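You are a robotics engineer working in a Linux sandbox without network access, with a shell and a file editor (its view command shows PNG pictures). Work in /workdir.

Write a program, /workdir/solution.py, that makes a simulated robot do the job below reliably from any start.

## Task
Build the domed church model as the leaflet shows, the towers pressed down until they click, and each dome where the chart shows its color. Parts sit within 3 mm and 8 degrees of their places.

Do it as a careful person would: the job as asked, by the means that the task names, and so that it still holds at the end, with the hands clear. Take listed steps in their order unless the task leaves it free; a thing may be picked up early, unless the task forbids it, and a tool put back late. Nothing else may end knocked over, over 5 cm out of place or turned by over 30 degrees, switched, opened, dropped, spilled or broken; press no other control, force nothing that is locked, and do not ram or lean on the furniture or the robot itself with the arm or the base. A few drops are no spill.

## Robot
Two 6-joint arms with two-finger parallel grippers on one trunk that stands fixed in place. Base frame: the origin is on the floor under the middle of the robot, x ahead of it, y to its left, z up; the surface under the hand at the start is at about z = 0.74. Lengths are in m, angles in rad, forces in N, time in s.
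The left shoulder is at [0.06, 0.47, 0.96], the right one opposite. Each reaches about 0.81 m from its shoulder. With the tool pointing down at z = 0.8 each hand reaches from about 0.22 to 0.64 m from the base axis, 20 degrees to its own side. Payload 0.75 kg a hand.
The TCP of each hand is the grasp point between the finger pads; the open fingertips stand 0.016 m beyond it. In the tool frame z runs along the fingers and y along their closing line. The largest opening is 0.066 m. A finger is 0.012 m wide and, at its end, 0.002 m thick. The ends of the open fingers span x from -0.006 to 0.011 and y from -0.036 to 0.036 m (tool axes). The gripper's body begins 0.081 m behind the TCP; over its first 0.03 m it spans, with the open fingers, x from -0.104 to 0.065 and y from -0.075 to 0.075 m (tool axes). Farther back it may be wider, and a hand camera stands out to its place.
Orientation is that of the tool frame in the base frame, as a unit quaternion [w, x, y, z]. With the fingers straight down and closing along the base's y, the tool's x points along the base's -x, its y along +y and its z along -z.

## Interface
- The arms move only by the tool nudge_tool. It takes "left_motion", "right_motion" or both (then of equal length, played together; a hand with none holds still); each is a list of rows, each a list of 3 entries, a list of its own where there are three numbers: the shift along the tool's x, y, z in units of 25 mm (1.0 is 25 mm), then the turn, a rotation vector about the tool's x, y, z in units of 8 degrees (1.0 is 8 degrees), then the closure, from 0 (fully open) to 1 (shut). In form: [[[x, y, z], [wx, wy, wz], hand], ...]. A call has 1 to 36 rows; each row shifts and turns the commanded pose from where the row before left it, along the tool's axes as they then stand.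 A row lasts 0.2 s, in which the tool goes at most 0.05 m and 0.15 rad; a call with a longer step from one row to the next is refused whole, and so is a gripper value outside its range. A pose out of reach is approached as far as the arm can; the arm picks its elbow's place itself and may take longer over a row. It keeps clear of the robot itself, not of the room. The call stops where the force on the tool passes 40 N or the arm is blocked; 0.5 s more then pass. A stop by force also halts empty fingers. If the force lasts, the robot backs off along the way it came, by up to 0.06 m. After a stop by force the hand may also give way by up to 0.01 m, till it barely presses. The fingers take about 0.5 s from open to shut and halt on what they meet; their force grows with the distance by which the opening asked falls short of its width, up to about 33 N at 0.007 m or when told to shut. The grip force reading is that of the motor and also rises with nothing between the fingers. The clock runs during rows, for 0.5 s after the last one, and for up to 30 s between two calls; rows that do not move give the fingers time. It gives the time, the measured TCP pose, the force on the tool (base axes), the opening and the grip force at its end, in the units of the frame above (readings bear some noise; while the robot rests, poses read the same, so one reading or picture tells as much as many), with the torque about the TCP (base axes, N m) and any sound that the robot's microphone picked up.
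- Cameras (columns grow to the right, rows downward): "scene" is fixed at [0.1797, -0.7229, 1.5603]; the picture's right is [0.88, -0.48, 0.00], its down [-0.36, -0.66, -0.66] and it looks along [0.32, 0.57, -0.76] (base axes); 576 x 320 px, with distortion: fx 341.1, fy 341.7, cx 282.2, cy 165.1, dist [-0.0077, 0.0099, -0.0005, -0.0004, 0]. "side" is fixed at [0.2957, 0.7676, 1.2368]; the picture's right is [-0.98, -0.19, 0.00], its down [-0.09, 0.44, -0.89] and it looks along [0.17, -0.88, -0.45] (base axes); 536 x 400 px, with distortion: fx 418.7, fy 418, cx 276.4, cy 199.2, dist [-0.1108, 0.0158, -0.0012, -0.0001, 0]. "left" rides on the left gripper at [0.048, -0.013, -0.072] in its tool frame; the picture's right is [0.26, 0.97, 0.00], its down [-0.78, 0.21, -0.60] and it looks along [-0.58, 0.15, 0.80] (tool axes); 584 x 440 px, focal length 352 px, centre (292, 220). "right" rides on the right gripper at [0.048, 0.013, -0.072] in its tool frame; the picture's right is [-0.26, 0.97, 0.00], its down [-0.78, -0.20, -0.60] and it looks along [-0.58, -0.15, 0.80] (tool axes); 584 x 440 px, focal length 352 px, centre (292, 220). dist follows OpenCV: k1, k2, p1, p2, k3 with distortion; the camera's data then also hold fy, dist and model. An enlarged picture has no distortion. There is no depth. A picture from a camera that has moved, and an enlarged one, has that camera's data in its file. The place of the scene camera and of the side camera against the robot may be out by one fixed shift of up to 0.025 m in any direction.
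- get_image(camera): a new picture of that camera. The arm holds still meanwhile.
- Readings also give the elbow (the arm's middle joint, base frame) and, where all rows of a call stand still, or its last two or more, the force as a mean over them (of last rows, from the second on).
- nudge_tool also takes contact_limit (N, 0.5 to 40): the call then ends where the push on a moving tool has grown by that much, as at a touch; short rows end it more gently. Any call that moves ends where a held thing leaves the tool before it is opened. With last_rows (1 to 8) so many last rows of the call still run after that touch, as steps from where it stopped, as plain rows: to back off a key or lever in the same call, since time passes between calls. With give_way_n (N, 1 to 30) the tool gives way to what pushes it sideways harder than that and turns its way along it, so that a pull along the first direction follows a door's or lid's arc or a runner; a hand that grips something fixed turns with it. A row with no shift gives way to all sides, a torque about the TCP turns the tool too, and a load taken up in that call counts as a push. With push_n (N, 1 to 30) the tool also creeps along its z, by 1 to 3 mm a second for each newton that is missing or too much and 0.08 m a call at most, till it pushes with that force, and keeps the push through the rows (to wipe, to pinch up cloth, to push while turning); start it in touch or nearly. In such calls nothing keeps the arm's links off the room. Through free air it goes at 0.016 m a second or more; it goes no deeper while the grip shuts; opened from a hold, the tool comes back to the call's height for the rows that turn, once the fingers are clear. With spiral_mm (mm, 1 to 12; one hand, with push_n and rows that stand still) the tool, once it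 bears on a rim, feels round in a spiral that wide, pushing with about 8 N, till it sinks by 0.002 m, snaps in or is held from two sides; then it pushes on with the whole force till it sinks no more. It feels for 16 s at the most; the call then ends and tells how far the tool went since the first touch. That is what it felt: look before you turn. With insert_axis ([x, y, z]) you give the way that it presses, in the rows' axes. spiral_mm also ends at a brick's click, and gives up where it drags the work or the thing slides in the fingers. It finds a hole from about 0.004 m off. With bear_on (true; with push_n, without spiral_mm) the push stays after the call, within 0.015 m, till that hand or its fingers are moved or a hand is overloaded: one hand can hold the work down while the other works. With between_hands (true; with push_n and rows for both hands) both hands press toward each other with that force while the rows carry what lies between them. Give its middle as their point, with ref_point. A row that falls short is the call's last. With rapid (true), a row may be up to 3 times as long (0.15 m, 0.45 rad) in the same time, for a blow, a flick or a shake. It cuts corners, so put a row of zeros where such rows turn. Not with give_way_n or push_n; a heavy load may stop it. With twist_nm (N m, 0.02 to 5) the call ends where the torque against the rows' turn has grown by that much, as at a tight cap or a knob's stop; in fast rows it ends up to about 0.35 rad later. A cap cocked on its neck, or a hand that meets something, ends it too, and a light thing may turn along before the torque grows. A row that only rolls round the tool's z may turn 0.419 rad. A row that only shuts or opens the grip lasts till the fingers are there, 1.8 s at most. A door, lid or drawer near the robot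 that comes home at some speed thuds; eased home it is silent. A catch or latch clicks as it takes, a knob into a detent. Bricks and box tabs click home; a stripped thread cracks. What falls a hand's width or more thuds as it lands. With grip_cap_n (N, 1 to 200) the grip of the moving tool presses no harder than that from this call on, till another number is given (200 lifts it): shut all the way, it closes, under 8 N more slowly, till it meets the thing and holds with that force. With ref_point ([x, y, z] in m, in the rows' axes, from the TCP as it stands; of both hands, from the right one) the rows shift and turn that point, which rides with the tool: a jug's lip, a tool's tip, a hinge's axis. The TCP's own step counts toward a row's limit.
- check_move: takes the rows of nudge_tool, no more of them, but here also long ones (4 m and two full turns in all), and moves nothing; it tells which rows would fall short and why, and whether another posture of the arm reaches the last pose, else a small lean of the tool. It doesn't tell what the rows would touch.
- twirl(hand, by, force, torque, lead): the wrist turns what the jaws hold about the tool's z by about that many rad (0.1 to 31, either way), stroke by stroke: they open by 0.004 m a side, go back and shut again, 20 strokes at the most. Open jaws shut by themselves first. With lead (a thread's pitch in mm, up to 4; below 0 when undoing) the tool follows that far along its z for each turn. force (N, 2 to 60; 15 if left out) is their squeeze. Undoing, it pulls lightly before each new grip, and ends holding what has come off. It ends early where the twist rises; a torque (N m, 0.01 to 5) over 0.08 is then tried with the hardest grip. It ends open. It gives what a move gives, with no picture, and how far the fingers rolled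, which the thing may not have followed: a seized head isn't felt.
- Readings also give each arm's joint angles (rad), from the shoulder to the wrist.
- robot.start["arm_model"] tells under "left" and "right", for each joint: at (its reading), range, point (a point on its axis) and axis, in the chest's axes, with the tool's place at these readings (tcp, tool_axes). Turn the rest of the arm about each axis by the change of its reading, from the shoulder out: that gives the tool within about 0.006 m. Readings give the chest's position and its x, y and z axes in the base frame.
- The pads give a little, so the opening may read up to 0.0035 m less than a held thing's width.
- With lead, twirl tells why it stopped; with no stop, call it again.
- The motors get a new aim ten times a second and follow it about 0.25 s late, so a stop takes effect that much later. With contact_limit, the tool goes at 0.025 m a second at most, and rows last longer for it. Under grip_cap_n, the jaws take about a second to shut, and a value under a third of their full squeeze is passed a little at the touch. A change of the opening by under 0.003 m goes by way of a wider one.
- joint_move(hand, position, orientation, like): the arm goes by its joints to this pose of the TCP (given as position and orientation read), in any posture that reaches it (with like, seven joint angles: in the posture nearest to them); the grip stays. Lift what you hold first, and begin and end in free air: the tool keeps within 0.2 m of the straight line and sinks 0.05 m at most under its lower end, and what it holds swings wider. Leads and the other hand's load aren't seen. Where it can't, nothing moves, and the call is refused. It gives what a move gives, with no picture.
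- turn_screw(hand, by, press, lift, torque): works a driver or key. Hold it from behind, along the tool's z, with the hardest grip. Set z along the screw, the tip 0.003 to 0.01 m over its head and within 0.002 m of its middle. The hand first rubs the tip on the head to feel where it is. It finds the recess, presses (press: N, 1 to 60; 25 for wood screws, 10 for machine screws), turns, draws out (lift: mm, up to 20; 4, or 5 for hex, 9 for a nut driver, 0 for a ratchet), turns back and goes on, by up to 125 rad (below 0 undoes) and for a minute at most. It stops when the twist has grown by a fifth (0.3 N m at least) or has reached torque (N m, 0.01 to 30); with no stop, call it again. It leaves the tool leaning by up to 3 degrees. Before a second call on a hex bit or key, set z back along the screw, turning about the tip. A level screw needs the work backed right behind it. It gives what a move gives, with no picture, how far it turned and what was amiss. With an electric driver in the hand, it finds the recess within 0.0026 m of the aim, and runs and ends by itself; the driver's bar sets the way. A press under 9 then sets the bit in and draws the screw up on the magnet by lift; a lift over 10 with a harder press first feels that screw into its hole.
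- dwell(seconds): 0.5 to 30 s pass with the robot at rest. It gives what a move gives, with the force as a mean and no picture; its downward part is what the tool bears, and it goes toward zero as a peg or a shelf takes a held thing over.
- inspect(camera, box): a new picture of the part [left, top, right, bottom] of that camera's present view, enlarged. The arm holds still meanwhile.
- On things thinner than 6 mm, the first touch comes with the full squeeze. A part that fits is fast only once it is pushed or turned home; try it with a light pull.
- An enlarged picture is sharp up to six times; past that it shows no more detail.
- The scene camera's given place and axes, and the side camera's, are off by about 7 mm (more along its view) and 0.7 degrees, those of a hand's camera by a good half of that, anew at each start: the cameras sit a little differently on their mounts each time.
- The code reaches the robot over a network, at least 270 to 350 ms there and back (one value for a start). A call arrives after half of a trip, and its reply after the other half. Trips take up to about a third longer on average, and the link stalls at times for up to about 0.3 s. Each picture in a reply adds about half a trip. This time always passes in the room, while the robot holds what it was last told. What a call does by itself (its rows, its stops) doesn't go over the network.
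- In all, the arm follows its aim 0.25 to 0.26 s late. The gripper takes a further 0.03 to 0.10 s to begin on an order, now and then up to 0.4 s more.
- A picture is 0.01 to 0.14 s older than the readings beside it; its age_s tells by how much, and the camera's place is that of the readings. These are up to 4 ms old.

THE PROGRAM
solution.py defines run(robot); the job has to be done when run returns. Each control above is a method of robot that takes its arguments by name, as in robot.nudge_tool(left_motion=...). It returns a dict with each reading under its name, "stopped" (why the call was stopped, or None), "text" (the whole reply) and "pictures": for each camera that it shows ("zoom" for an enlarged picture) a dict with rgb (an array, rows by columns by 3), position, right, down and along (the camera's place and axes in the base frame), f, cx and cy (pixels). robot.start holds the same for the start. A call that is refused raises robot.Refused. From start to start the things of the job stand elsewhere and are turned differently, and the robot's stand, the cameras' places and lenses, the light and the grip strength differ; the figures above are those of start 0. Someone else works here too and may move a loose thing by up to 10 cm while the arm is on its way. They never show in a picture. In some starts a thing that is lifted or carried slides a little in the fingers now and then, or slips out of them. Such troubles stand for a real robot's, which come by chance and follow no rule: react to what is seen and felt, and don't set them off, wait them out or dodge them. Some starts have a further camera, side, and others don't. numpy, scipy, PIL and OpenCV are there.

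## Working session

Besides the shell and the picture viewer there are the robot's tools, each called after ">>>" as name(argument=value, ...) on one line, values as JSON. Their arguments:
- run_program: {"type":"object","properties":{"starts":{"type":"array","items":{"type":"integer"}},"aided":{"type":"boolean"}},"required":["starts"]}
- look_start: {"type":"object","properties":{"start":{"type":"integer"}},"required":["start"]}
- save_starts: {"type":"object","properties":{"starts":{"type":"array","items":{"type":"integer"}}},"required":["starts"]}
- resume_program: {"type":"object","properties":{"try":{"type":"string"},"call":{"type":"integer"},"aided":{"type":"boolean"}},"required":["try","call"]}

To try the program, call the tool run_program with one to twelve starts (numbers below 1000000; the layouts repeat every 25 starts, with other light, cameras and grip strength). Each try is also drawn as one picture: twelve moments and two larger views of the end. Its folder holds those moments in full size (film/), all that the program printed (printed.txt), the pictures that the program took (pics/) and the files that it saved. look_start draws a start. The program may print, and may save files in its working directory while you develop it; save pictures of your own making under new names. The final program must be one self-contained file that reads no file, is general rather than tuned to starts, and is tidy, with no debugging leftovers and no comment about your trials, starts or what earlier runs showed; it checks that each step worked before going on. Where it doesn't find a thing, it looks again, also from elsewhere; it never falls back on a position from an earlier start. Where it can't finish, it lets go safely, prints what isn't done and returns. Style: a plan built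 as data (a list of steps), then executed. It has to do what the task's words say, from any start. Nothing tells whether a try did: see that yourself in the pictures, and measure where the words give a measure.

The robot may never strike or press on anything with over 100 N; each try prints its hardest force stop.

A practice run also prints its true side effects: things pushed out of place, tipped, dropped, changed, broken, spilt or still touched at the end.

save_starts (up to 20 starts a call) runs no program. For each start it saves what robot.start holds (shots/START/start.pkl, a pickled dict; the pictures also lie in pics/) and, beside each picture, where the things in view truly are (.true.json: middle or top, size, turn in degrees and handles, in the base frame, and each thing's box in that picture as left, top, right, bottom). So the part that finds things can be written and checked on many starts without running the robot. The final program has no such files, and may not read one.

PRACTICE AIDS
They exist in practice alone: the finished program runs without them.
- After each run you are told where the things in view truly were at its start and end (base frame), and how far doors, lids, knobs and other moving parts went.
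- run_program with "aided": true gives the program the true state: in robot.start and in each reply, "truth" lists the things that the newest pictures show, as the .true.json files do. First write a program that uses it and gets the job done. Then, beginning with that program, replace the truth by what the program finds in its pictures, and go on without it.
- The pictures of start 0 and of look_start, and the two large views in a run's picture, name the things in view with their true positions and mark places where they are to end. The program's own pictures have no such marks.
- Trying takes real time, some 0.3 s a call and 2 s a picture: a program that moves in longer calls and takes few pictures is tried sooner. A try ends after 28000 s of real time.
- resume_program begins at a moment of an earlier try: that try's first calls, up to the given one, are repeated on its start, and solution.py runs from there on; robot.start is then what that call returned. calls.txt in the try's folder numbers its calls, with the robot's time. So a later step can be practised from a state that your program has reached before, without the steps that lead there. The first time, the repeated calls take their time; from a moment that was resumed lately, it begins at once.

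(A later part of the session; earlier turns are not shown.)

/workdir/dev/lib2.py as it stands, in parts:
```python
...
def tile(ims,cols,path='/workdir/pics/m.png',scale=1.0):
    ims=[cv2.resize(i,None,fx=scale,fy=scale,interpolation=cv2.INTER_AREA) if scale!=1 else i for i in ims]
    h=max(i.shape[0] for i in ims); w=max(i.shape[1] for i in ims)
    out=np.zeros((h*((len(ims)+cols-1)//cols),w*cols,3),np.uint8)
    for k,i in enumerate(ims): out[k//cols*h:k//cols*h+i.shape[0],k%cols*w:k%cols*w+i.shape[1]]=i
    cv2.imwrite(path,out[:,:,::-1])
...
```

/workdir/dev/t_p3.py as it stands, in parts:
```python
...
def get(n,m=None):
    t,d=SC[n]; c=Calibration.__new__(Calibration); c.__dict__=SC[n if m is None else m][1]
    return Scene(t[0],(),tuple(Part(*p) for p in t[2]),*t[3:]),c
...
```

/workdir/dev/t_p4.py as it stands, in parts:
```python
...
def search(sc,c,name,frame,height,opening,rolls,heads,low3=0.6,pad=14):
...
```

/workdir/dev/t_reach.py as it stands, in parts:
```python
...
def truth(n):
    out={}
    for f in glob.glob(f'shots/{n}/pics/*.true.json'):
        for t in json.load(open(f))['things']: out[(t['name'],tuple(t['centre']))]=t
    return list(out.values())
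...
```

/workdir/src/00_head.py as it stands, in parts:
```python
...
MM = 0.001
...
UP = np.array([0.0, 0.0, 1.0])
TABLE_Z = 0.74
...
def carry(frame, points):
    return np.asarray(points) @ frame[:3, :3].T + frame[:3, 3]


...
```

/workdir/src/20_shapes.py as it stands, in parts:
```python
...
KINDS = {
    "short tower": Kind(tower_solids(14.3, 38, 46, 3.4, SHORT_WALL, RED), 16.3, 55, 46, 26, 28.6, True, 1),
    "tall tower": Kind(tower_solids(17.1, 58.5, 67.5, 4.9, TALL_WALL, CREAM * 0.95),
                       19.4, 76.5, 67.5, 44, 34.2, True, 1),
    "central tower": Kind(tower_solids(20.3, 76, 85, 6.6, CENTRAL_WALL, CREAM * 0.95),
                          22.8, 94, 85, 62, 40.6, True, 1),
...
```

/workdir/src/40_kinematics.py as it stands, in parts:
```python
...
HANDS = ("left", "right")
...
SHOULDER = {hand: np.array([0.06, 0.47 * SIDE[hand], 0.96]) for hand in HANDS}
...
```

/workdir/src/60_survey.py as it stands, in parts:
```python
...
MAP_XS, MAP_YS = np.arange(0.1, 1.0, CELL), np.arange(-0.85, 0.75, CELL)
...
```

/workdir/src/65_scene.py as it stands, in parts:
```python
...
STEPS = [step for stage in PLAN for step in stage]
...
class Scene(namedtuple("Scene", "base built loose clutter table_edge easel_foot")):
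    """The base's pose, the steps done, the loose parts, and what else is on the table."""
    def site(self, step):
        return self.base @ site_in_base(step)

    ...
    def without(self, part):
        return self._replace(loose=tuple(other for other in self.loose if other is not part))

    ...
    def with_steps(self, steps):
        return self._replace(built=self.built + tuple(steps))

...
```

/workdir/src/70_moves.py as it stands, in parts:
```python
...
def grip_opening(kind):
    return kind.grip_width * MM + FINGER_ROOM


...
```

```bash
cd /workdir; cat src/80_build.py; cat dev/trace.py dev/lib2.py dev/build.sh dev/short.py
```

```text
# ---------------------------------------------------------------------------
# Doing the work
# ---------------------------------------------------------------------------

# Where the left hand looks from: x, y, heading and lean (degrees); the right hand mirrors it
LOOKOUTS = [(0.30, 0.05, 0, -10), (0.30, 0.28, 0, -15), (0.40, 0.18, 70, 0), (0.48, 0.24, 0, -5),
            (0.42, 0.40, -60, 0), (0.55, 0.42, -110, 0), (0.52, 0.50, 0, -12), (0.30, 0.52, 0, -15)]


# Where the load is aimed at its peg, try by try (mm)
TRIES = [(0, 0)] * 2 + [(radius * np.cos(angle), radius * np.sin(angle))
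                        for radius, count in ((1.0, 5), (2.0, 7)) for angle in np.arange(count) * 4 * np.pi / count]
MOST_SETBACKS = 14


def lookout(hand, x, y, heading, lean):
    return pose([x, y * SIDE[hand], 1.05], pointing(heading * DEG * SIDE[hand], lean * DEG))


def aligned(frame, target, sided):
    """The target's pose, turned about its axis to be as near to the frame as the part's shape allows."""
    turn = target[:3, :3].T @ frame[:3, :3]
    spin = np.arctan2(turn[1, 0] - turn[0, 1], turn[0, 0] + turn[1, 1])
    return target @ upright(np.zeros(3), spin - wrap(spin, np.pi / 4) if sided else spin)


def standoff(part):
    """How far over its grip the fingers are well clear of the part."""
    kind = KINDS[part.kind]
    return (kind.radius if is_lying(part.frame) else kind.height - kind.grip_height) * MM + 0.035


class Builder:
    def __init__(self, robot):
        self.calibration = Calibration(robot.start)
        self.arms = {hand: Arm(robot, hand, self.calibration) for hand in HANDS}
        self.planner = Planner(self.calibration)
        self.scene = None
        self.busy = "right"  # the hand that is not parked
        self.load = None  # the part in that hand, with its pose in the tool's axes
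        self.attempt = None  # the pose at which that hand is trying to take or fit a part

    @property
    def arm(self):
        return self.arms[self.busy]

    # --- getting about ---

    def go(self, tool):
        arm = self.arm
        if self.scene is None:
            return arm.follow([arm.joints_for(tool)])
        spheres = hand_spheres(arm.hand, arm.opening())
        if self.load:
            spheres = np.vstack([spheres, part_spheres(KINDS[self.load.kind], self.load.frame)])
        for leg in self.planner.route(self.scene, arm.hand, arm.tool(), tool, spheres):
            if np.abs(leg - arm.joints()).max() > 0.01:
                arm.follow(leg)

    def use(self, hand):
        if hand != self.busy:
            self.go(lookout(self.busy, *LOOKOUTS[-1]))
            self.busy = hand

    def above(self, tool, height):
        return self.calibration.within_reach(self.busy, shifted(tool, UP * height))

    def hover(self, tool, height):
        """Goes to this height over the pose, from above, so that the joints are set for going on down."""
        self.arm.slide(self.above(tool, height + 0.012))
        self.arm.slide(self.above(tool, height), 0.01)

    def rise(self, height):
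        tool = self.arm.tool()
        self.arm.follow(self.planner.ascent(self.busy, tool, tool[2, 3] + height, 0)[1:], 0.025)

    # --- taking stock ---

    def look_around(self):
        views = []
        for hand in HANDS:
            self.use(hand)
            self.arm.set_opening(FULL_OPENING)
            for place in LOOKOUTS[::SIDE[hand]]:
                self.go(lookout(hand, *place))
                views.append(self.arm.look())
        return views

    def reframe(self, views):
        self.calibration.solve(6)
        for view in views:
            view.frame = self.calibration.camera(view.hand, view.joints)

    def calibrate(self, views):
        """Fits the arms' hidden errors to what they saw of their fingers, the base and the parts."""
        calibration = self.calibration
        own = {hand: [view for view in views if view.hand == hand] for hand in HANDS}
        for hand in HANDS:
            fingers = find_jaws(own[hand], spread(6 * MM, 0.6 * DEG)).frame
            calibration.mount[hand] = inverse(fingers)
            calibration.mount_prior[hand] = inverse(fingers), spread(1.5 * MM, 0.35 * DEG)
            for view in own[hand]:
                view.foreground, view.hidden = [(view.foreground[0][0], fingers)], None
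                view.frame = calibration.camera(hand, view.joints)
        fits = find_base(views)
        if {view.hand for view, _ in fits} != set(HANDS):
            raise Trouble("the base is not in sight")
        calibration.add(on_table(fits[0][0].frame @ fits[0][1].frame), fits)
        self.reframe(views)
        base = calibration.stands[0]
        for name, frame in find_parts(views, small_things(views, base), [step.kind for step in STEPS])[0]:
            calibration.add(*measure_part(views, name, frame))
        self.reframe(views)
        for hand in HANDS:
            for view in own[hand]:
                view.foreground = [(view.foreground[0][0], inverse(calibration.mount[hand]))]
            fingers = find_jaws(own[hand], spread(3 * MM, 0.1 * DEG)).frame
            calibration.jaws[hand] = calibration.mount[hand] @ fingers
            calibration.mount[hand] = inverse(fingers)
        return on_table(calibration.stands[0])

    def take_stock(self):
        views, first = self.look_around(), self.scene is None
        if first:
            base = self.calibrate(views)
            self.scene = Scene(base, (), (), [], *table_limits(views, base))
        self.scene = revised(self.scene, views, first)

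    # --- measuring at close range ---

    def see_part(self, part, doubt):
        """The part as it is before the open hand."""
        view, kind, others = self.arm.look(), KINDS[part.kind], self.scene.without(part).things()
        fit = fit_part(view, kind, part.frame, others, doubt)
        frame = view.frame @ fit.frame
        if fit.score < 0.18 or unlikeness(view, kind, frame, others) > 0.7:
            raise Trouble(f"the {part.kind} is not where it was")
        return Part(part.kind, aligned(part.frame, frame, kind.sided))

    def see_load(self, view):
        """Measures how the part lies in the fingers; False if that cannot be made out."""
        kind, held = KINDS[self.load.kind], self.load.frame
        play = 0.8 * DEG if kind.sided else 2.5 * DEG
        pivot, spin = lever(-held[:3, 2] * kind.grip_height * MM), np.r_[0, 0, 0, held[:3, 2]]
        covariance = (pivot @ spread([2.5 * MM, 0.6 * MM, 2.5 * MM], [play, 4 * DEG, play]) @ pivot.T
                      + np.outer(spin, spin) * (0 if kind.sided else 15 * DEG) ** 2)
        mount = self.calibration.mount[self.busy]
        axes = turned_axes(mount[:3, :3].T)
        fit = view.fit([(kind.solids, ALONE)], inverse(mount) @ held, axes @ covariance @ axes.T,
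                       view.in_axes(self.scene.things()), levels=(8, 4, 2, 1))
        if fit.score > 0.15:
            self.load = Part(self.load.kind, mount @ fit.frame)
        return fit.score > 0.15

    def see_site(self, view, step, site, doubt):
        """Measures where the step's site is, from as much of the model as the view shows."""
        others = [(KINDS[part.kind].solids, part.frame) for part in self.scene.loose]
        if self.load:
            others.append((KINDS[self.load.kind].solids, self.arm.tool() @ self.load.frame))
        model = [(solids, inverse(site_in_base(step)) @ place) for solids, place in self.scene.model()]
        fit = fit_in_room(view, model, site, spread(doubt, [0.4 * DEG, 0.4 * DEG, doubt / 0.2]), others,
                          levels=(4, 2, 1) if doubt > 2 * MM else (2, 1))
        if fit.score < 0.15:
            if fit.seen > 600:
                raise Trouble("the base is not where it was")
            return site
        site = view.frame @ fit.frame
        self.scene = self.scene._replace(base=on_table(on_table(site) @ inverse(site_in_base(step))))
        return site

    # --- handling ---

    def check_grip(self):
        if abs(self.arm.opening() + 0.0015 - KINDS[self.load.kind].grip_width * MM) > 0.005:
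            raise Trouble(f"the {self.load.kind} is not held as it should be")

    def reach_for(self, part, take):
        """Brings the open fingers down round the part; gives the part as seen from close by."""
        arm, kind = self.arm, KINDS[part.kind]
        part = self.see_part(part, 5 * MM)
        allowed = 0.3 * min(kind.grip_height - 4, 9) * MM
        for attempt in range(4):
            self.hover(part.frame @ take, 0.014)
            part = self.see_part(part, 2 * MM)
            goal = carry(part.frame, UP * kind.grip_height * MM)
            pads = carry(inverse(part.frame @ take), goal)
            arm.descend(pads, goal, -allowed * 0.8)
            miss = carry(arm.tool(), pads) - goal
            if np.hypot(*miss[:2]) < 1.8 * MM and abs(miss[2]) < allowed * (1 + attempt / 5):
                return part
        raise Trouble(f"the fingers do not get round the {part.kind}")

    def pick(self, part, hold):
        self.use(hold.hand)
        arm, kind, scene = self.arm, KINDS[part.kind], self.scene
        arm.set_opening(grip_opening(kind), rest=1)
        self.go(self.above(part.frame @ hold.take, standoff(part)))
        self.scene, self.attempt = scene.without(part), part.frame @ hold.take
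        try:
            part = self.reach_for(part, hold.take)
        except Trouble:
            self.scene = scene
            raise
        held = inverse(arm.tool()) @ part.frame
        arm.set_opening(kind.grip_width * MM + 0.003, rest=2)
        arm.set_opening(0, rest=5)
        self.load = Part(part.kind, shifted(held, [0, -carry(held, UP * kind.grip_height * MM)[1], 0]))
        self.rise(0.03)
        self.check_grip()

    def carrying(self, target):
        """The tool's pose that puts the load at the target."""
        frame = aligned(self.arm.tool() @ self.load.frame, target, KINDS[self.load.kind].sided)
        return frame @ inverse(self.load.frame)

    def load_over(self, target):
        """The load's pose in the target's axes."""
        return inverse(target) @ self.arm.tool() @ self.load.frame

    def let_go(self):
        """Opens the fingers and lifts them clear; gives the part as it was left."""
        part = Part(self.load.kind, self.arm.tool() @ self.load.frame)
        self.arm.set_opening(self.arm.opening() + FINGER_ROOM + 0.001)
        self.load = None
        self.rise(standoff(part) - 0.012)
        return part

    def set_down(self, hold, frame):
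        arm = self.arm
        self.go(self.above(frame @ hold.put, 0.04))
        self.hover(self.carrying(frame), 0.012 if self.see_load(arm.look()) else 0.03)
        trail = arm.trail()
        arm.descend(self.load.frame[:3, 3], frame[:3, 3], 0.012)
        arm.relax(trail)
        part = self.let_go()
        part = Part(part.kind, part.frame if is_lying(frame) else on_table(part.frame))
        self.scene = self.scene.with_part(self.see_part(part, 3 * MM))

    def sight_on(self, step, site, doubt):
        self.check_grip()
        view = self.arm.look()
        if not self.see_load(view):
            raise Trouble(f"the {step.kind} cannot be made out in the fingers")
        return self.see_site(view, step, site, doubt)

    def thread(self, step, site):
        """Lowers the load on to its peg, with a new aim whenever it lands on top."""
        arm, peg = self.arm, step.peg * MM
        for aside in TRIES:
            self.hover(self.carrying(site), peg + 0.015)
            site = self.sight_on(step, site, 1.2 * MM)
            if tilt_of(self.load_over(site)) > 2.5 * DEG:
                self.hover(self.carrying(site), peg + 0.015)
            trail = arm.trail()
            arm.descend(self.load.frame[:3, 3], carry(site, np.r_[aside, step.peg] * MM), peg + 0.003)
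            if self.load_over(site)[2, 3] < peg - 0.004:
                return site, trail
            arm.relax(trail)
            self.rise(0.012)
        raise Trouble(f"the {step.kind} does not go on to its peg")

    def mount(self, hold, step):
        arm, site, clicks = self.arm, self.scene.site(step), step.kind.endswith("tower")
        self.go(self.above(site @ hold.put, step.peg * MM + 0.04))
        self.attempt, arm.heard = site @ hold.put, []
        site, trail = self.thread(step, self.sight_on(step, site, 4 * MM))
        for _ in range(6 if clicks else 2):
            if not (arm.clicked() if clicks else self.load_over(site)[2, 3] < 1.5 * MM):
                arm.press(4)
        arm.relax(trail)
        if clicks and not arm.clicked():
            raise Trouble(f"the {step.kind} does not click")
        self.let_go()
        self.check_mounted(step, site, clicks and not arm.clicked())

    def check_mounted(self, step, site, sprung):
        """Counts the step as done if its part sits well; else the part is to be taken anew."""
        view, kind = self.arm.look(), KINDS[step.kind]
        before, self.scene = self.scene, self.scene.with_steps([step])
        site = self.see_site(view, step, site, 2 * MM)
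        fit = fit_in_room(view, [(kind.solids, ALONE)], site, spread(2.5 * MM, 2 * DEG), before.things())
        frame = view.frame @ fit.frame
        if unlikeness(view, kind, frame, before.things()) > 0.75:
            raise Trouble(f"the {step.kind} is not seen in its place")
        off = inverse(site) @ frame
        if sprung or np.linalg.norm(off[:3, 3]) > 3.5 * MM or tilt_of(off) > 7 * DEG:
            self.scene = before.with_part(Part(step.kind, aligned(site, frame, kind.sided)))
            raise Trouble(f"the {step.kind} does not sit well")

    # --- the job ---

    def clear_hand(self):
        """Gets the hand empty and out from among the parts."""
        if self.load and self.arm.opening() > 0.003:
            self.rise(0.035)
            self.set_down(*self.planner.way_aside(self.scene, self.busy, self.load))
        elif self.scene:
            self.load = None
            self.rise(0.05)

    def work(self):
        """Looks the table over and does the steps that are left; True once it sees that none is."""
        self.take_stock()
        if len(self.scene.built) == len(STEPS):
            return True
        for stage in PLAN:
            while todo := [step for step in stage if step not in self.scene.built]:
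                part, hold, goal = self.planner.next_move(self.scene, todo)
                self.pick(part, hold)
                if isinstance(goal, Step):
                    self.mount(hold, goal)
                else:
                    self.set_down(hold, goal)
                self.attempt = None
        return False

    def build(self):
        for setbacks in range(MOST_SETBACKS):
            try:
                if setbacks:
                    self.clear_hand()
                while not self.work():
                    pass
                return
            except Trouble as trouble:
                print("Setback:", trouble)
                if self.attempt is not None:
                    self.planner.failures.append((self.busy, self.attempt))
                self.attempt = None
        self.give_up()

    def give_up(self):
        for action in (self.clear_hand, self.clear_hand, lambda: self.go(lookout(self.busy, *LOOKOUTS[-1]))):
            try:
                action()
            except Trouble as trouble:
                print("Setback:", trouble)
        built = self.scene.built if self.scene else ()
        print("Not done:", ", ".join(step.kind for step in STEPS if step not in built) or "the last check")


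def run(robot):
    Builder(robot).build()


# ---- tracing (development only)
import pickle,time,traceback,resource
np.set_printoptions(precision=1,suppress=True,linewidth=220)
_L=[]; _S={'n':-1,'b':None,'fits':[],'un':[]}
def _plain(sc): return sc and (sc.base,[STEPS.index(s) for s in sc.built],[tuple(p) for p in sc.loose],sc.clutter,sc.table_edge,sc.easel_foot)
def _say(*a): print('%4.0f'%max(x.reply['t'] for x in _S['b'].arms.values()),*a,flush=True)
def _tw(a,b):
    e=twist_between(a,b); return '(%.1f %.1f %.1f|%.1f %.1f %.1f)'%(*e[:3]/MM,*e[3:]/DEG)
def _wrap(cls,name,after=None,before=None):
    f=getattr(cls,name)
    def g(self,*a,**k):
        m=before(self,*a,**k) if before else None
        r=f(self,*a,**k)
        if after: after(self,m,r,*a,**k)
        return r
    setattr(cls,name,g)
def _view(self,m,v,P):
    b=_S['b']; _S['n']+=1
    _L.append(dict(n=_S['n'],hand=self.hand,jpg=cv2.imencode('.jpg',P['rgb'],[cv2.IMWRITE_JPEG_QUALITY,93,cv2.IMWRITE_JPEG_SAMPLING_FACTOR,0x111111])[1],lens=(P['f'],P['cx'],P['cy']),white=np.median(P['rgb'].reshape(-1,3)[::50]/np.maximum(v.colour.reshape(-1,3)[::50],1e-3),0),frame=v.frame,joints=v.joints,opening=self.opening(),
        mount=self.calibration.mount[self.hand],scene=_plain(b.scene),load=b.load and tuple(b.load),calls=[],t=self.reply['t']))
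_wrap(Arm,'view_of',_view)
def _look(self):
    r=self.robot.get_image(camera=self.hand); v=self.view_of(r['pictures'][self.hand]); _L[-1]['truth']=r.get('truth'); return v
Arm.look=_look
_wrap(View,'fit',lambda s,m,r,*a,**k:_S['fits'].append(r) or _S['fits'].__delitem__(slice(0,-5)))
_un=unlikeness
def unlikeness(*a,**k):
    r=_un(*a,**k); _S['un']=_S['un'][-5:]+[r]; return r
_it=is_there
def is_there(views,name,frame,others):
    _S['un']=[]; r=_it(views,name,frame,others); _S.setdefault('there',[]).append('%s%s:%.2f/%d'%('' if r else 'GONE ',name[:4],np.median(_S['un'] or 0),len(_S['un']))); return r
_wrap(Builder,'__init__',before=lambda s,*a:_S.update(b=s))
def _sp(s,m,r,part,doubt):
    _say('  #%d part'%_S['n'],_tw(part.frame,r.frame),'s%.2f u%.2f'%(max(f.score for f in _S['fits'][-(3 if KINDS[part.kind].sided and not is_lying(part.frame) else 1):]),_S['un'][-1])); _L[-1]['calls'].append(('part',tuple(part),r.frame))
_wrap(Builder,'see_part',_sp)
def _sl(s,m,r,view):
    a,b=m.frame,s.load.frame; g=UP*KINDS[m.kind].grip_height*MM
    _say('  #%d load'%_S['n'],(carry(b,g)-carry(a,g))/MM,'tilt',np.cross(a[:3,2],b[:3,2])/DEG,'s%.2f w%.1f'%(_S['fits'][-1].score,s.arm.opening()/MM)); _L[-1]['calls'].append(('load',tuple(m),s.load.frame))
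_wrap(Builder,'see_load',_sl,lambda s,v:s.load)
def _ss(s,m,r,view,step,site,doubt):
    _S['site']=r; _say('  #%d site'%_S['n'],_tw(site,r),'s%.2f n%d'%(_S['fits'][-1].score,_S['fits'][-1].seen)); _L[-1]['calls'].append(('site',STEPS.index(step),site,doubt,r))
_wrap(Builder,'see_site',_ss)
_F=lambda s:'F%s %s'%(np.round(s.reply[s.hand+'_ft_force']).astype(int),s.reply.get('heard') or '')
def _off(s):
    b=_S['b']; st=_S.get('site'); 
    if st is None or not b.load: return ''
    e=(s.tool()@b.load.frame)[:3,3]-st[:3,3]; az=azimuth(s.hand,st[:3,3]); e=rot(-UP*az)@e/MM
    return 'foot r%.1f t%.1f z%.1f'%tuple(e)
def _db(s,point,goal,beyond): _S['hop']=(point,goal,[]); _pl(s,0,0)
def _da(s,m,r,*a):
    l=np.array(_S['hop'][2]); _S['hop']=None; i=np.argmax(l[:,2]<1.5) if (l[:,2]<1.5).any() else -1
    _say('    descend n%d land r%.1f t%.1f | end r%.1f t%.1f z%.1f | free %.1f F%.1f'%(len(l),*l[i,:2],*l[-1,:3],l[l[:,2]>3,3].max(initial=-9),l[-1,3]),*s.heard[-2:]); _S.setdefault('stairs',[]).append((_S['n'],l))
_wrap(Arm,'descend',_da,_db)
def _pl(s,m,r,*a,**k):
    if _S.get('hop'): p,g,l=_S['hop']; l.append([*rot(-UP*azimuth(s.hand,g))@(carry(s.tool(),p)-g)/MM,s.reply[s.hand+'_ft_force'][2]])
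    h=s.reply.get('heard')
    if h and h!='snap' and a: _say('    HEARD',h)
_wrap(Arm,'play',_pl)
def _cm(s,m,r,step,*a):
    f=_S['fits'][-1]; o=inverse(_S['site'])@_L[-1]['frame']@f.frame; _say('  #%d mounted s%.2f u%.2f'%(_S['n'],f.score,_S['un'][-1]),o[:3,3]/MM,'tilt %.1f'%(tilt_of(o)/DEG))
_wrap(Builder,'check_mounted',_cm)
_wrap(Arm,'press',lambda s,m,r,f:_say('    press',f,_off(s),_F(s)),lambda s,f:s.tool())
_wrap(Builder,'pick',None,lambda s,p,h:_S.update(site=None) or _say('PICK',p.kind,'LYING'*int(is_lying(p.frame)),(p.frame[:2,3]/MM).round(),h.hand,'lean %.0f cost %.1f'%(np.arctan2(h.take[2,0],-h.take[2,2])/DEG,h.cost)))
_wrap(Builder,'mount',None,lambda s,h,st:_say('MOUNT',st.kind,(s.scene.site(st)[:3,3]/MM).round()))
_wrap(Builder,'set_down',None,lambda s,h,F:_say('SET DOWN',(F[:2,3]/MM).round(),'LYING'*int(is_lying(F))))
_wrap(Builder,'take_stock',lambda s,m,r:_say('STOCK #%d base'%_S['n'],(s.scene.base[:2,3]/MM).round(),'%.0f'%(yaw_of(s.scene.base)/DEG),len(s.scene.built),'built',len(s.scene.loose),'loose',[p.kind for p in s.scene.loose if is_lying(p.frame)],len(s.scene.clutter),'clutter',*_S.pop('there',[])) or _dump())
_T=Trouble.__init__
def _ti(s,*a): _T(s,*a); _S['hop']=None; _S['b'] and _say('TROUBLE',str(a[0])[:90],'#%d'%_S['n'],'scores',[round(float(f.score),2) for f in _S['fits'][-3:]],'u',np.round(_S['un'][-1:],2).tolist(),'tool',(_S['b'].arm.tool()[:3,3]/MM).round(),'w%.1f'%(_S['b'].arm.opening()/MM))
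Trouble.__init__=_ti
def _dump(): pickle.dump((_L,_S['b'].calibration.__dict__|{'sightings':[]},_S.get('stairs'),_plain(_S['b'].scene)),open('log.pkl','wb'))
_run=run
def run(robot):
    import sys; out=sys.stdout; sys.stdout=open('trace.txt','w'); t0=time.time()
    try: _run(robot)
    except Exception: traceback.print_exc(file=sys.stdout); raise
    finally:
        sys.stdout.close(); sys.stdout=out; b=_S['b']; _dump()
        T=open('trace.txt').read().split('\n')
        print('built',b.scene and len(b.scene.built),'pics',len(_L),'real %.0fs cpu %.0fs mem %d'%(time.time()-t0,time.process_time(),resource.getrusage(0).ru_maxrss/1e3),*[l[:60] for l in T if 'TROUBLE' in l or 'Not done' in l][:5],sep='; ')
import sys,os,pickle,time,glob,json
sys.path.insert(0,'/workdir/dev')
for f in sorted(glob.glob('/workdir/src/*.py')):
    exec(compile(open(f).read(),f,'exec'))
np.set_printoptions(precision=3,suppress=True,linewidth=200)
def load_log(run):
    out=[]
    for e in pickle.load(open(f'/workdir/runs/{run}/log.pkl','rb')):
        if e[0]=='skip': continue
        tag,h,r,P,tw=e; P=dict(P); P['rgb']=cv2.imdecode(P['rgb'],-1); out.append((tag,h,r,P,tw))
    return out
def load_start(n): return pickle.load(open(f'/workdir/shots/{n}/start.pkl','rb'))
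def tile(ims,cols,path='/workdir/pics/m.png',scale=1.0):
    ims=[cv2.resize(i,None,fx=scale,fy=scale,interpolation=cv2.INTER_AREA) if scale!=1 else i for i in ims]
    h=max(i.shape[0] for i in ims); w=max(i.shape[1] for i in ims)
    out=np.zeros((h*((len(ims)+cols-1)//cols),w*cols,3),np.uint8)
    for k,i in enumerate(ims): out[k//cols*h:k//cols*h+i.shape[0],k%cols*w:k%cols*w+i.shape[1]]=i
    cv2.imwrite(path,out[:,:,::-1])
def u8(a,gain=(182,165,140)): return np.clip(a*gain,0,255).astype(np.uint8)
def overlay(view,things,crop=True,size=(584,440),margin=10):
    lens=view.lens
    if crop:
        lo,hi=lens.window(np.vstack([carry(things[0][1],s.corners*MM) for s in things[0][0]]),margin)
        c=(lo+hi)/2; k=min(size[0]/max((hi-lo)[0],1),size[1]/max((hi-lo)[1],1))
    else: c=lens.size/2; k=size[0]/lens.size[0]
    M=np.array([[k,0,size[0]/2-k*c[0]],[0,k,size[1]/2-k*c[1]]])
    im=cv2.warpAffine(view.colour,M,size,flags=cv2.INTER_CUBIC)
    L=Lens(lens.f*k,*(M@np.r_[lens.centre,1]),*size)
    d=draw(L,list(things)+view.foreground,view.frame[2,:3])
    a,b=u8(im),u8(d.colour)
    e=cv2.Canny(b,40,80)>0
    o=a.copy(); o[e]=(0,255,255)
    return a,o,b
class FakeRobot:
    def __init__(s,start): s.start=start
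def replay(run):
    n=int(run.split('start')[1]); st=load_start(n); c=Calibration(st); rb=FakeRobot(st); A={h:Arm(rb,h,c) for h in HANDS}; V=[]
    for tag,h,r,P,tw in load_log(run):
        A[h].reply=r; v=A[h].view_of(P); v.tag=tag; V.append(v)
    return st,c,A,V
RUNS=[os.path.basename(p) for p in sorted(glob.glob('/workdir/runs/01[89]_start*'))]
def truth(n):
    d={}
    for f in glob.glob(f'/workdir/shots/{n}/pics/*.true.json'):
        j=json.load(open(f)); j=j if isinstance(j,list) else j['things']
        for t in j: d[(t['name'],tuple(np.round(t['centre'],3)))]=t
    return list(d.values())
def cmap(a): return cv2.applyColorMap(np.uint8(np.clip(a[::-1,::-1],0,1)*255),cv2.COLORMAP_VIRIDIS)[:,:,::-1]
def load_run(run):
    L,cd=pickle.load(open(f'/workdir/runs/{run}/log.pkl','rb'))[:2]; c=Calibration.__new__(Calibration); c.__dict__=cd; return L,c
def view_from(e):
    rgb=cv2.imdecode(e['jpg'],-1); f,cx,cy=e['lens']
    v=View((rgb/e['white']).astype(np.float32),Lens(f,cx-.5,cy-.5,rgb.shape[1],rgb.shape[0]),e['frame'],[(finger_solids(e['opening']),inverse(e['mount']))])
    v.hand,v.joints,v.bare=e['hand'],e['joints'],bare_table(v); return v
def scene_from(e):
    s=e['scene']; return s and Scene(s[0],tuple(STEPS[i] for i in s[1]),tuple(Part(*p) for p in s[2]),*s[3:])
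def things_of(e):
    "things in the camera's axes as measured in this picture"
    sc=scene_from(e); C=inverse(e['frame']); first=[]; load=e['load']
    for c in e['calls']:
        if c[0]=='load': load=(c[1][0],c[2])
        if c[0]=='site': sc=sc._replace(base=c[-1]@inverse(site_in_base(STEPS[c[1]])))
        if c[0]=='part': first.append((KINDS[c[1][0]].solids,C@c[2]))
    if load: first.insert(0,(KINDS[load[0]].solids,inverse(e['mount'])@load[1]))
    return first+[(s,C@f) for s,f in sc.things()]
#!/bin/bash
# usage: dev/build.sh extra files...
cd /workdir; cat src/*.py "$@" > solution.py; python -c "import ast;ast.parse(open('solution.py').read())"


def _build(self):
    self.take_stock()
    far=lambda st:max(st,key=lambda s:self.scene.site(s)[0,3])
    for stage in [[far(s)] for s in (PLAN[0],PLAN[3])]:
        for k in range(4):
            todo=[step for step in stage if step not in self.scene.built]
            if not todo: break
            try:
                part, hold, goal = self.planner.next_move(self.scene, todo)
                self.pick(part, hold)
                if isinstance(goal, Step): self.mount(hold, goal)
                else: self.set_down(hold, goal)
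            except Trouble as t:
                self.clear_hand(); self.take_stock()
    self.take_stock()
Builder.build=_build
```

View /workdir/start0/pics/000_scene.png

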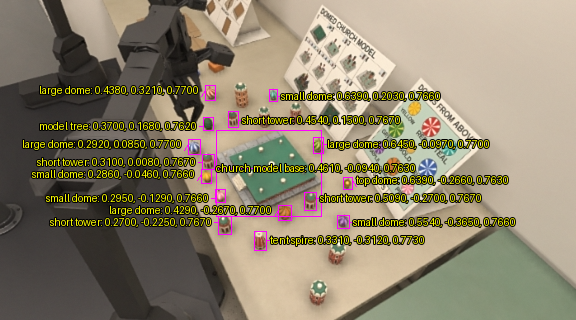

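```bash
cd /workdir; cat dev/t_p3.py dev/t_p4.py dev/see2.py dev/stat.py; ls runs | tail -30; ls runs/033_start3 runs/033_start3/film
```

```text
exec(open('/workdir/dev/lib2.py').read())
SC=pickle.load(open('/workdir/dev/scenes25.pkl','rb'))
def get(n,m=None):
    t,d=SC[n]; c=Calibration.__new__(Calibration); c.__dict__=SC[n if m is None else m][1]
    return Scene(t[0],(),tuple(Part(*p) for p in t[2]),*t[3:]),c
def lean_of(T): return -np.arctan2(T[2,0],-T[2,2])/DEG
if __name__=='__main__':
  for n in range(25):
    sc,c=get(n); P=Planner(c); txt=[]; now=sc
    for stage in PLAN:
        kinds={s.kind for s in stage}
        for p in sc.loose:
            if p.kind in kinds:
                a,b=P.options(sc.without(p),*p)[1].min(),P.options(now.without(p),*p)[1].min()
                if b>2.5: txt.append('take %s(%.0f,%.0f) %.1f>%.1f'%(p.kind[:5],*p.frame[:2,3]/MM,a,b))
        now=now._replace(loose=tuple(p for p in now.loose if p.kind not in kinds))
        for s in stage:
            b=P.options(now,s.kind,now.site(s),True)[1].min()
            if b>3.5: txt.append('PUT %s(%.0f,%.0f) %.1f'%(s.kind[:5],*now.site(s)[:2,3]/MM,b))
        now=now.with_steps(stage)
    print(n,(sc.base[:2,3]/MM).round(),'%.0f'%(yaw_of(sc.base)/DEG),'; '.join(txt))
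__name__='x'; exec(open('/workdir/dev/t_p3.py').read())
def search(sc,c,name,frame,height,opening,rolls,heads,low3=0.6,pad=14):
    JOINT_LOW[2]=low3; best=(-1,)
    for hand in HANDS:
        O=[(h,l,r) for h in heads for l in range(-70,76,3) for r in rolls]
        T=[]
        for h,l,r in O:
            R=pointing(h*DEG,l*DEG); ax=rot(UP*h*DEG)[:,0]; R=rot(ax*r*DEG)@R
            T.append(frame@pose(UP*height*MM-R@np.array([3,0,pad])*MM,R))
        T=np.array(T); J=c.joints_for(hand,T); ok=np.flatnonzero(leeway(J)>0)
        if not len(ok): continue
        g=clearance(sc,T[ok],J[ok],hand_spheres(hand,opening)); k=g.argmax(); o=O[ok[k]]
        askew=wrap(yaw_of(frame)+o[0]*DEG-J[ok[k],0])/DEG
        if g[k]>best[0]: best=(g[k],'%s gap %.0f lean %d roll %d askew %.0f'%(hand[0],g[k]/MM,o[1],o[2],askew))
    return best[-1]
cases=[(10,668,-106),(12,645,-34),(13,632,-26),(21,688,-64),(24,672,46),(24,712,-146),(16,687,-131)]
for n,x,y in cases:
    sc,c=get(n); p=min(sc.loose,key=lambda p:np.hypot(*(p.frame[:2,3]/MM-(x,y)))); k=KINDS[p.kind]; s=sc.without(p); H=range(0,360,45) if k.sided else range(0,360,10); F=range(0,360,10)
    print(n,p.kind,'\n  std',search(s,c,*p,k.grip_height,grip_opening(k),[0],H),'| j3 .45',search(s,c,*p,k.grip_height,grip_opening(k),[0],H,0.45),'| free head',search(s,c,*p,k.grip_height,grip_opening(k),[0],F),
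      '\n  roll',search(s,c,*p,k.grip_height,grip_opening(k),[-20,-10,10,20],F),'| +6mm',search(s,c,*p,k.grip_height+6,grip_opening(k),[0],F),'| top',search(s,c,*p,k.height-5,0.025,[0],F))
for n,kind,x,y in [(9,'tree',677,73),(18,'tree',619,67),(20,'short',644,-7),(20,'tree',679,-198)]:
    sc,c=get(n); st=min([s for s in STEPS if s.kind.startswith(kind)],key=lambda s:np.hypot(*(sc.site(s)[:2,3]/MM-(x,y)))); k=KINDS[st.kind]; H=range(0,360,45) if k.sided else range(0,360,10); F=range(0,360,10)
    for label,s in (('empty',sc),('built',sc._replace(loose=()).with_steps(STEPS[:18]))):
        if label=='built' and kind!='tree': continue
        p=(st.kind,sc.site(st)); print(n,st.kind,label,'std',search(s,c,*p,k.grip_height,grip_opening(k),[0],H),'| free',search(s,c,*p,k.grip_height,grip_opening(k),[0],F),'| roll',search(s,c,*p,k.grip_height,grip_opening(k),[-30,-15,15,30],F))
exec(open('/workdir/dev/lib2.py').read())
# usage: see2.py mode run:n ...
mode=sys.argv[1]; ims=[]; cache={}
for a in sys.argv[2:]:
    run,n=a.split(':'); run=run if 'start' in run else os.environ.get('R','033')+'_start'+run
    if run not in cache: cache={run:load_run(run)}
    e=cache[run][0][int(n)]; v=view_from(e); r=overlay(v,things_of(e),crop='c' in mode,margin=45)
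    for k,im in zip('aob',r):
        if k in mode:
            im=np.ascontiguousarray(im[::-1,::-1]); cv2.putText(im,a,(5,20),0,0.7,(255,0,0),2); ims.append(im)
tile(ims,min(len(ims),3 if len(ims)%3==0 else 4 if len(ims)>4 else 2),scale=1.0 if len(ims)<=6 else 0.75)
import sys,glob,re,collections,numpy as np
R=sys.argv[1]; T=collections.defaultdict(list); M=collections.defaultdict(list); P=collections.defaultdict(list)
cls=lambda k:'small' if k.split()[0] in('pink','purple','teal','yellow') else 'large' if k.split()[0] in('red','blue','green','orange') else k.split()[0]
for f in sorted(glob.glob(f'/workdir/runs/{R}_start*/trace.txt')):
    cur=None
    for l in open(f):
        m=re.match(r'\s*\d+ (PICK|MOUNT|SET DOWN|STOCK|TROUBLE) ?([a-z]+ ?[a-z]*)?',l)
        if m:
            cur=None
            if m[1]=='MOUNT': cur=[0]; T[cls(m[2])].append(cur); k=cls(m[2])
            if m[1]=='PICK': cur=[0]; P[cls(m[2])].append(cur)
        elif 'descend' in l and cur: cur[0]+=1
        m=re.search(r'mounted s(\S+) u(\S+) \[(.*)\] tilt (\S+)',l)
        if m: M[k].append([float(m[1]),float(m[2]),*map(float,m[3].split()),float(m[4])])
for k in T:
    a=np.array(M[k]); print(k,'tries',sorted(collections.Counter(t[0] for t in T[k]).items()),'| picks',sorted(collections.Counter(t[0] for t in P[k]).items()))
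    if len(a): print('     mounted: s min %.2f u max %.2f xy max %.1f z %.1f..%.1f (med %.1f) tilt med %.1f max %.1f'%(a[:,0].min(),a[:,1].max(),np.hypot(a[:,2],a[:,3]).max(),a[:,4].min(),a[:,4].max(),np.median(a[:,4]),np.median(a[:,5]),a[:,5].max()))
027_start5
028_start3
028_start5
029_start5
030_start3
030_start5
031_start3
031_start5
032_start3
032_start5
033_start1
033_start10
033_start11
033_start12
033_start2
033_start3
033_start5
033_start6
033_start7
033_start8
034_start12
035_start13
035_start14
035_start16
035_start17
035_start19
035_start20
035_start21
035_start22
035_start23
runs/033_start3:
calls.txt
film
film.png
log.pkl
pics
printed.txt
solution.py
trace.txt

runs/033_start3/film:
00_0s.png
01_76s.png
02_258s.png
03_499s.png
04_852s.png
05_1168s.png
06_1782s.png
07_2436s.png
08_3005s.png
09_3511s.png
10_4318s.png
11_4828s.png
```

```bash
cd /workdir; cat > dev/t_p5.py <<'EOF'
__name__='x'; exec(open('/workdir/dev/t_p4.py').read().split('cases=')[0])
def columns(self):
    columns = [(x, y, TABLE_Z + 0.055, 0.028) for x, y, _ in self.clutter]
    columns += [(*self.site(step)[:3, 3] + UP * step.peg * MM, 0.008) for step in STEPS if step.peg == 12 and step not in self.built]
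    for name, frame in list(self.loose) + [(step.kind, self.site(step)) for step in self.built]:
        k=KINDS[name]
        if name.endswith('dome'): lv=[(a*k.height,b*k.radius) for a,b in [(0.52, 1.0), (0.62, 0.86), (0.72, 0.6), (1.0, 0.28)]]
        elif name=='tree': lv=[(35,16.5),(44,13)]
        elif name=='tent spire': lv=[(25,15.5),(40,13.5),(57.5,10.5),(67,3.5)]
        else: lv=[(k.seat-2,k.radius),(k.seat,k.radius*.75),(k.height,k.radius*.28)]
        columns += [(*carry(frame, UP * z * MM), r * MM) for z, r in lv]
    return np.array(columns)
Scene.columns=columns
for n,kind,x,y in [(9,'tree',677,73),(18,'tree',619,67),(20,'tree',679,-198)]:
    sc,c=get(n); st=min([s for s in STEPS if s.kind.startswith(kind)],key=lambda s:np.hypot(*(sc.site(s)[:2,3]/MM-(x,y)))); k=KINDS[st.kind]; F=range(0,360,5)
    s=sc._replace(loose=()).with_steps(STEPS[:18])
    p=(st.kind,sc.site(st)); print(n,st.kind,'std',search(s,c,*p,k.grip_height,grip_opening(k),[0],F,pad=10),'| pad14',search(s,c,*p,k.grip_height+3,grip_opening(k),[0],F),'| roll12',search(s,c,*p,k.grip_height,grip_opening(k),[-12,12],F,pad=10),'| roll24',search(s,c,*p,k.grip_height,grip_opening(k)+.006,[-24,24],F,pad=10))
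for n,x,y in [(13,632,-26),(24,712,-146)]:
    sc,c=get(n); p=min(sc.loose,key=lambda p:np.hypot(*(p.frame[:2,3]/MM-(x,y)))); k=KINDS[p.kind]; s=sc.without(p); F=range(0,360,5)
    print(n,p.kind,'std',search(s,c,*p,k.grip_height,grip_opening(k),[0],F,pad=10),'| roll12',search(s,c,*p,k.grip_height,grip_opening(k),[-12,12],F,pad=10),'| roll24',search(s,c,*p,k.grip_height,grip_opening(k)+.006,[-24,24],F,pad=10),'| top',search(s,c,*p,k.height-7.5,0.019,[0],F,pad=13))
for n in (0,5,13):
    a,b=({t['name']:t['centre'] for t in truth(m) if t['name'] in('church model base','model tree','top dome')} for m in (n,n+25)); print(n,{k:np.round((np.array(b[k])-a[k])/MM) for k in a if k in b})
EOF
python dev/t_p5.py; grep -B6 -A3 TROUBLE runs/033_start3/trace.txt | cut -c1-200 | head -70
```

```text
9 tree std l gap -1 lean 62 roll 0 askew -18 | pad14 l gap 2 lean 62 roll 0 askew -25 | roll12 l gap 2 lean 59 roll -12 askew -14 | roll24 l gap -3 lean 53 roll -24 askew -4
18 tree std l gap 1 lean 56 roll 0 askew -20 | pad14 l gap 4 lean 50 roll 0 askew -32 | roll12 l gap 4 lean 38 roll -12 askew -22 | roll24 l gap 5 lean 68 roll -24 askew -37
20 tree std r gap 6 lean -37 roll 0 askew -133 | pad14 r gap 10 lean 59 roll 0 askew 57 | roll12 r gap 9 lean 47 roll -12 askew 65 | roll24 r gap 5 lean 68 roll 24 askew 23
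13 blue dome std r gap -6 lean 47 roll 0 askew 0 | roll12 r gap -4 lean 47 roll 12 askew -22 | roll24 r gap 4 lean 41 roll 24 askew -25 | top r gap 24 lean 41 roll 0 askew -12
24 yellow dome std r gap -12 lean 59 roll 0 askew 9 | roll12 r gap -8 lean 53 roll -12 askew 6 | roll24 r gap -7 lean 47 roll -24 askew 15 | top r gap 6 lean 44 roll 0 askew 8
0 {'church model base': array([0., 0., 0.]), 'top dome': array([0., 1., 0.]), 'model tree': array([0., 0., 0.])}
5 {'church model base': array([0., 0., 0.]), 'top dome': array([0., 0., 0.]), 'model tree': array([0., 0., 0.])}
13 {'church model base': array([ 0., -1.,  0.]), 'top dome': array([ 0., -1.,  0.]), 'model tree': array([0., 0., 0.])}
1270   #83 mounted s0.34 u0.10 [-0.1 -0.4  0.8] tilt 1.8
1270 PICK purple dome  [ 375. -620.] right lean 0 cost 0.2
1285   #84 part (-1.2 2.1 -0.3|-0.4 -0.2 -0.0) s0.58 u0.07
1291   #85 part (0.1 -0.1 1.0|-0.5 -0.3 0.0) s0.49 u0.15
1298     descend n6 land r-0.8 t-0.3 | end r-0.8 t-0.3 z1.0 | free 2.1 F-0.1
1304 MOUNT purple dome [ 570. -301.  820.]
1312 TROUBLE stopped in row 20 (right hand): the held thing left the tool; the commanded pose is now th #85 scores [0.34, 0.58, 0.49] u [0.15000000596046448] tool [ 449. -393.  882.] w0.0
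Setback: stopped in row 20 (right hand): the held thing left the tool; the commanded pose is now the measured one
1429 STOCK #101 base [ 515. -242.] 84 10 built 10 loose [] 8 clutter shor:0.16/5 shor:0.14/4 shor:0.10/5 shor:0.10/5 tall:0.11/5 tall:0.11/5 tall:0.11/5 tall:0.13/5 cent:0.11/5 pink:0.13/5 yell:0.08/2
1429 PICK purple dome  [ 413. -462.] right lean 0 cost 0.2
--
1478   #105 load [ 0.1  0.  -0.1] tilt [0.1 0.  0. ] s0.24 w26.8
1478   #105 site (-0.2 0.0 0.2|0.4 -0.1 -0.0) s0.46 n900
1501     descend n19 land r1.4 t-0.5 | end r0.7 t-0.1 z-8.3 | free 1.1 F6.6
1507   #106 site (0.2 0.1 -0.6|-0.3 0.1 -0.0) s0.45 n900
1507   #106 mounted s0.52 u0.09 [0.1 0.7 1.1] tilt 0.4
1507 PICK teal dome  [634. -43.] right lean -55 cost 4.8
1518 TROUBLE the teal dome is not where it was #107 scores [0.45, 0.52, 0.69] u [0.8199999928474426] tool [627. -45. 838.] w42.8
Setback: the teal dome is not where it was
1638 STOCK #123 base [ 515. -242.] 84 11 built 9 loose [] 9 clutter shor:0.19/5 shor:0.16/4 shor:0.10/5 shor:0.11/5 tall:0.12/5 tall:0.13/5 tall:0.12/5 tall:0.14/5 cent:0.11/5 pink:0.12/5 purp:0.10/4 
1638 PICK teal dome  [634. -43.] right lean -55 cost 5.9
1649 TROUBLE the teal dome is not where it was #124 scores [0.59, 0.51, 0.69] u [1.1699999570846558] tool [628. -46. 836.] w42.9
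Setback: the teal dome is not where it was
1772 STOCK #140 base [ 515. -242.] 84 11 built 9 loose [] 5 clutter shor:0.18/5 shor:0.16/4 shor:0.11/5 shor:0.12/5 tall:0.12/5 tall:0.12/5 tall:0.12/5 tall:0.12/5 cent:0.11/5 pink:0.10/5 purp:0.09/4 
1772 PICK teal dome  [634. -43.] right lean -55 cost 6.8
1783 TROUBLE the teal dome is not where it was #141 scores [0.58, 0.5, 0.36] u [0.949999988079071] tool [630. -42. 837.] w43.1
Setback: the teal dome is not where it was
1904 STOCK #157 base [ 515. -242.] 84 11 built 9 loose [] 3 clutter shor:0.18/5 shor:0.16/4 shor:0.10/5 shor:0.10/5 tall:0.12/5 tall:0.13/5 tall:0.12/5 tall:0.13/5 cent:0.11/5 pink:0.11/5 purp:0.10/4 
1904 PICK teal dome  [634. -43.] right lean -55 cost 7.9
--
1922   #159 part (-2.4 -0.7 1.2|-0.2 0.1 -0.0) s0.44 u0.18
1932     descend n9 land r-0.2 t0.4 | end r-0.2 t0.4 z1.1 | free 2.4 F1.3
1938 SET DOWN [307.  40.] 
1948   #160 load [-0.8  0.2 -0.3] tilt [-0.2 -0.4  0.2] s0.43 w27.0
2026     descend n61 land r3.6 t0.6 | end r3.6 t0.6 z15.7 | free 1.7 F0.8
2030     HEARD thud
2032 TROUBLE the teal dome is not where it was #161 scores [0.44, 0.43, 0.0] u [0.18000000715255737] tool [312. 120. 957.] w42.1
Setback: the teal dome is not where it was
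2166 STOCK #177 base [ 515. -242.] 84 11 built 9 loose [] 7 clutter shor:0.17/5 shor:0.12/5 shor:0.10/5 shor:0.10/5 tall:0.11/5 tall:0.11/5 tall:0.11/5 tall:0.13/5 cent:0.10/5 pink:0.10/5 purp:0.10/5 
2166 PICK teal dome  [311. 109.] right lean -15 cost 1.1
--
2220   #181 site (0.5 -0.1 0.0|-0.0 0.1 0.1) s0.41 n900
2239     descend n16 land r0.0 t-0.6 | end r1.2 t-0.2 z-0.2 | free 0.3 F5.1
2247   #182 load [-0.1 -0.1  0.2] tilt [-0.1  1.   0. ] s0.45 w26.8
2247   #182 site (-0.3 0.1 0.1|0.1 -0.1 0.1) s0.47 n900
2278     descend n26 land r0.5 t0.3 | end r0.1 t-0.0 z-8.0 | free 1.7 F8.1
2284   #183 site (0.2 0.3 -0.3|0.1 0.3 -0.1) s0.49 n900
2284 TROUBLE the teal dome does not sit well #183 scores [0.47, 0.49, 0.24] u [0.33000001311302185] tool [ 451. -141.  903.] w42.1
Setback: the teal dome does not sit well
2408 STOCK #199 base [ 515. -241.] 84 11 built 9 loose [] 8 clutter shor:0.17/5 shor:0.23/4 shor:0.11/5 shor:0.13/5 tall:0.11/5 tall:0.12/5 tall:0.11/5 tall:0.12/5 cent:0.10/5 pink:0.09/5 purp:0.09/5 
2408 PICK teal dome  [ 441. -151.] right lean 5 cost 0.8
2418   #200 part (-0.3 -0.3 -0.1|-0.1 -0.1 -0.0) s0.21 u0.14
2424 TROUBLE the teal dome is not where it was #201 scores [0.5, 0.21, 0.18] u [0.14000000059604645] tool [ 446. -145.  876.] w42.9
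Setback: the teal dome is not where it was
2550 STOCK #217 base [ 515. -242.] 84 11 built 9 loose [] 7 clutter shor:0.17/5 shor:0.21/5 shor:0.10/5 shor:0.11/5 tall:0.12/5 tall:0.12/5 tall:0.11/5 tall:0.13/5 cent:0.11/5 pink:0.11/5 purp:0.08/5 
2550 PICK teal dome  [ 441. -151.] right lean 10 cost 0.9
2560 TROUBLE the teal dome is not where it was #218 scores [0.59, 0.49, 0.16] u [0.09000000357627869] tool [ 446. -148.  912.] w43.1
Setback: the teal dome is not where it was
2687 STOCK #234 base [ 515. -242.] 84 11 built 9 loose [] 7 clutter shor:0.17/5 shor:0.25/4 shor:0.12/5 shor:0.12/5 tall:0.13/5 tall:0.12/5 tall:0.11/5 tall:0.12/5 cent:0.10/5 pink:0.10/5 purp:0.10/5 
2687 PICK teal dome  [ 441. -151.] right lean 10 cost 1.0
2698 TROUBLE the teal dome is not where it was #235 scores [0.49, 0.48, 0.17] u [0.12999999523162842] tool [ 445. -148.  913.] w42.7
Setback: the teal dome is not where it was
2827 STOCK #251 base [ 515. -242.] 84 11 built 9 loose [] 7 clutter shor:0.17/5 shor:0.24/4 shor:0.10/5 shor:0.11/5 tall:0.11/5 tall:0.11/5 tall:0.12/5 tall:0.12/5 cent:0.10/5 pink:0.11/5 purp:0.10/5 
2827 PICK teal dome  [ 441. -151.] right lean 10 cost 1.0
2837   #252 part (-0.5 0.2 1.3|0.0 0.1 0.0) s0.24 u0.16
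2844 TROUBLE the teal dome is not where it was #253 scores [0.5, 0.24, 0.14] u [0.1599999964237213] tool [ 450. -146.  881.] w42.8
Setback: the teal dome is not where it was
2969 STOCK #269 base [ 515. -242.] 84 11 built 9 loose [] 7 clutter shor:0.18/5 shor:0.22/4 shor:0.10/5 shor:0.14/5 tall:0.11/5 tall:0.11/5 tall:0.11/5 tall:0.12/5 cent:0.10/5 pink:0.12/5 purp:0.08/5 
2969 PICK teal dome  [ 441. -151.] right lean 10 cost 1.1
--
```

```bash
cd /workdir; cat > dev/top.py <<'EOF'
__name__='x'; exec(open('/workdir/dev/t_p3.py').read())
def top(sc,label=''):
    im=np.full((400,760,3),235,np.uint8); P=lambda p:(int(330-p[1]*620),int(400-(p[0]-0.18)*620))
    C=carry(sc.base,np.array([(a*127.5,b*116.5,0) for a,b in((1,1),(1,-1),(-1,-1),(-1,1))])*MM); cv2.fillPoly(im,[np.array([P(c) for c in C])],(170,170,190))
    C=carry(sc.base,np.array([(17.5+a*97,8.5+b*97,0) for a,b in((1,1),(1,-1),(-1,-1),(-1,1))])*MM); cv2.fillPoly(im,[np.array([P(c) for c in C])],(80,150,110))
    for s in STEPS[:9]+[STEPS[-2]]: cv2.circle(im,P(sc.site(s)[:3,3]),int(KINDS[s.kind].radius*.62),(255,255,255),1)
    for p in sc.loose: cv2.circle(im,P(p.frame[:3,3]),int(KINDS[p.kind].radius*.62),(200,60,60) if 'tower' in p.kind else (60,60,200),-1); cv2.putText(im,p.kind[:3],P(p.frame[:3,3]+(0,-.02,0)),0,.35,(0,0,0))
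    for c in sc.clutter: cv2.circle(im,P(c),17,(120,120,120),1)
    cv2.polylines(im,[np.array([P((x,y)) for x,y in zip(sc.easel_foot,MAP_YS)])],False,(0,0,0)); cv2.line(im,P((sc.table_edge,1)),P((sc.table_edge,-1)),(0,0,0))
    for h in HANDS: cv2.circle(im,P(SHOULDER[h]),int(.70*620),(0,160,200),1)
    cv2.putText(im,label,(5,20),0,.7,(255,0,0),2); return im
if sys.argv[1:]: tile([top(get(int(n))[0],n) for n in sys.argv[1:]],2)
EOF
python dev/top.py 9 18 20 16 24 13
```

```text
(no output)
```

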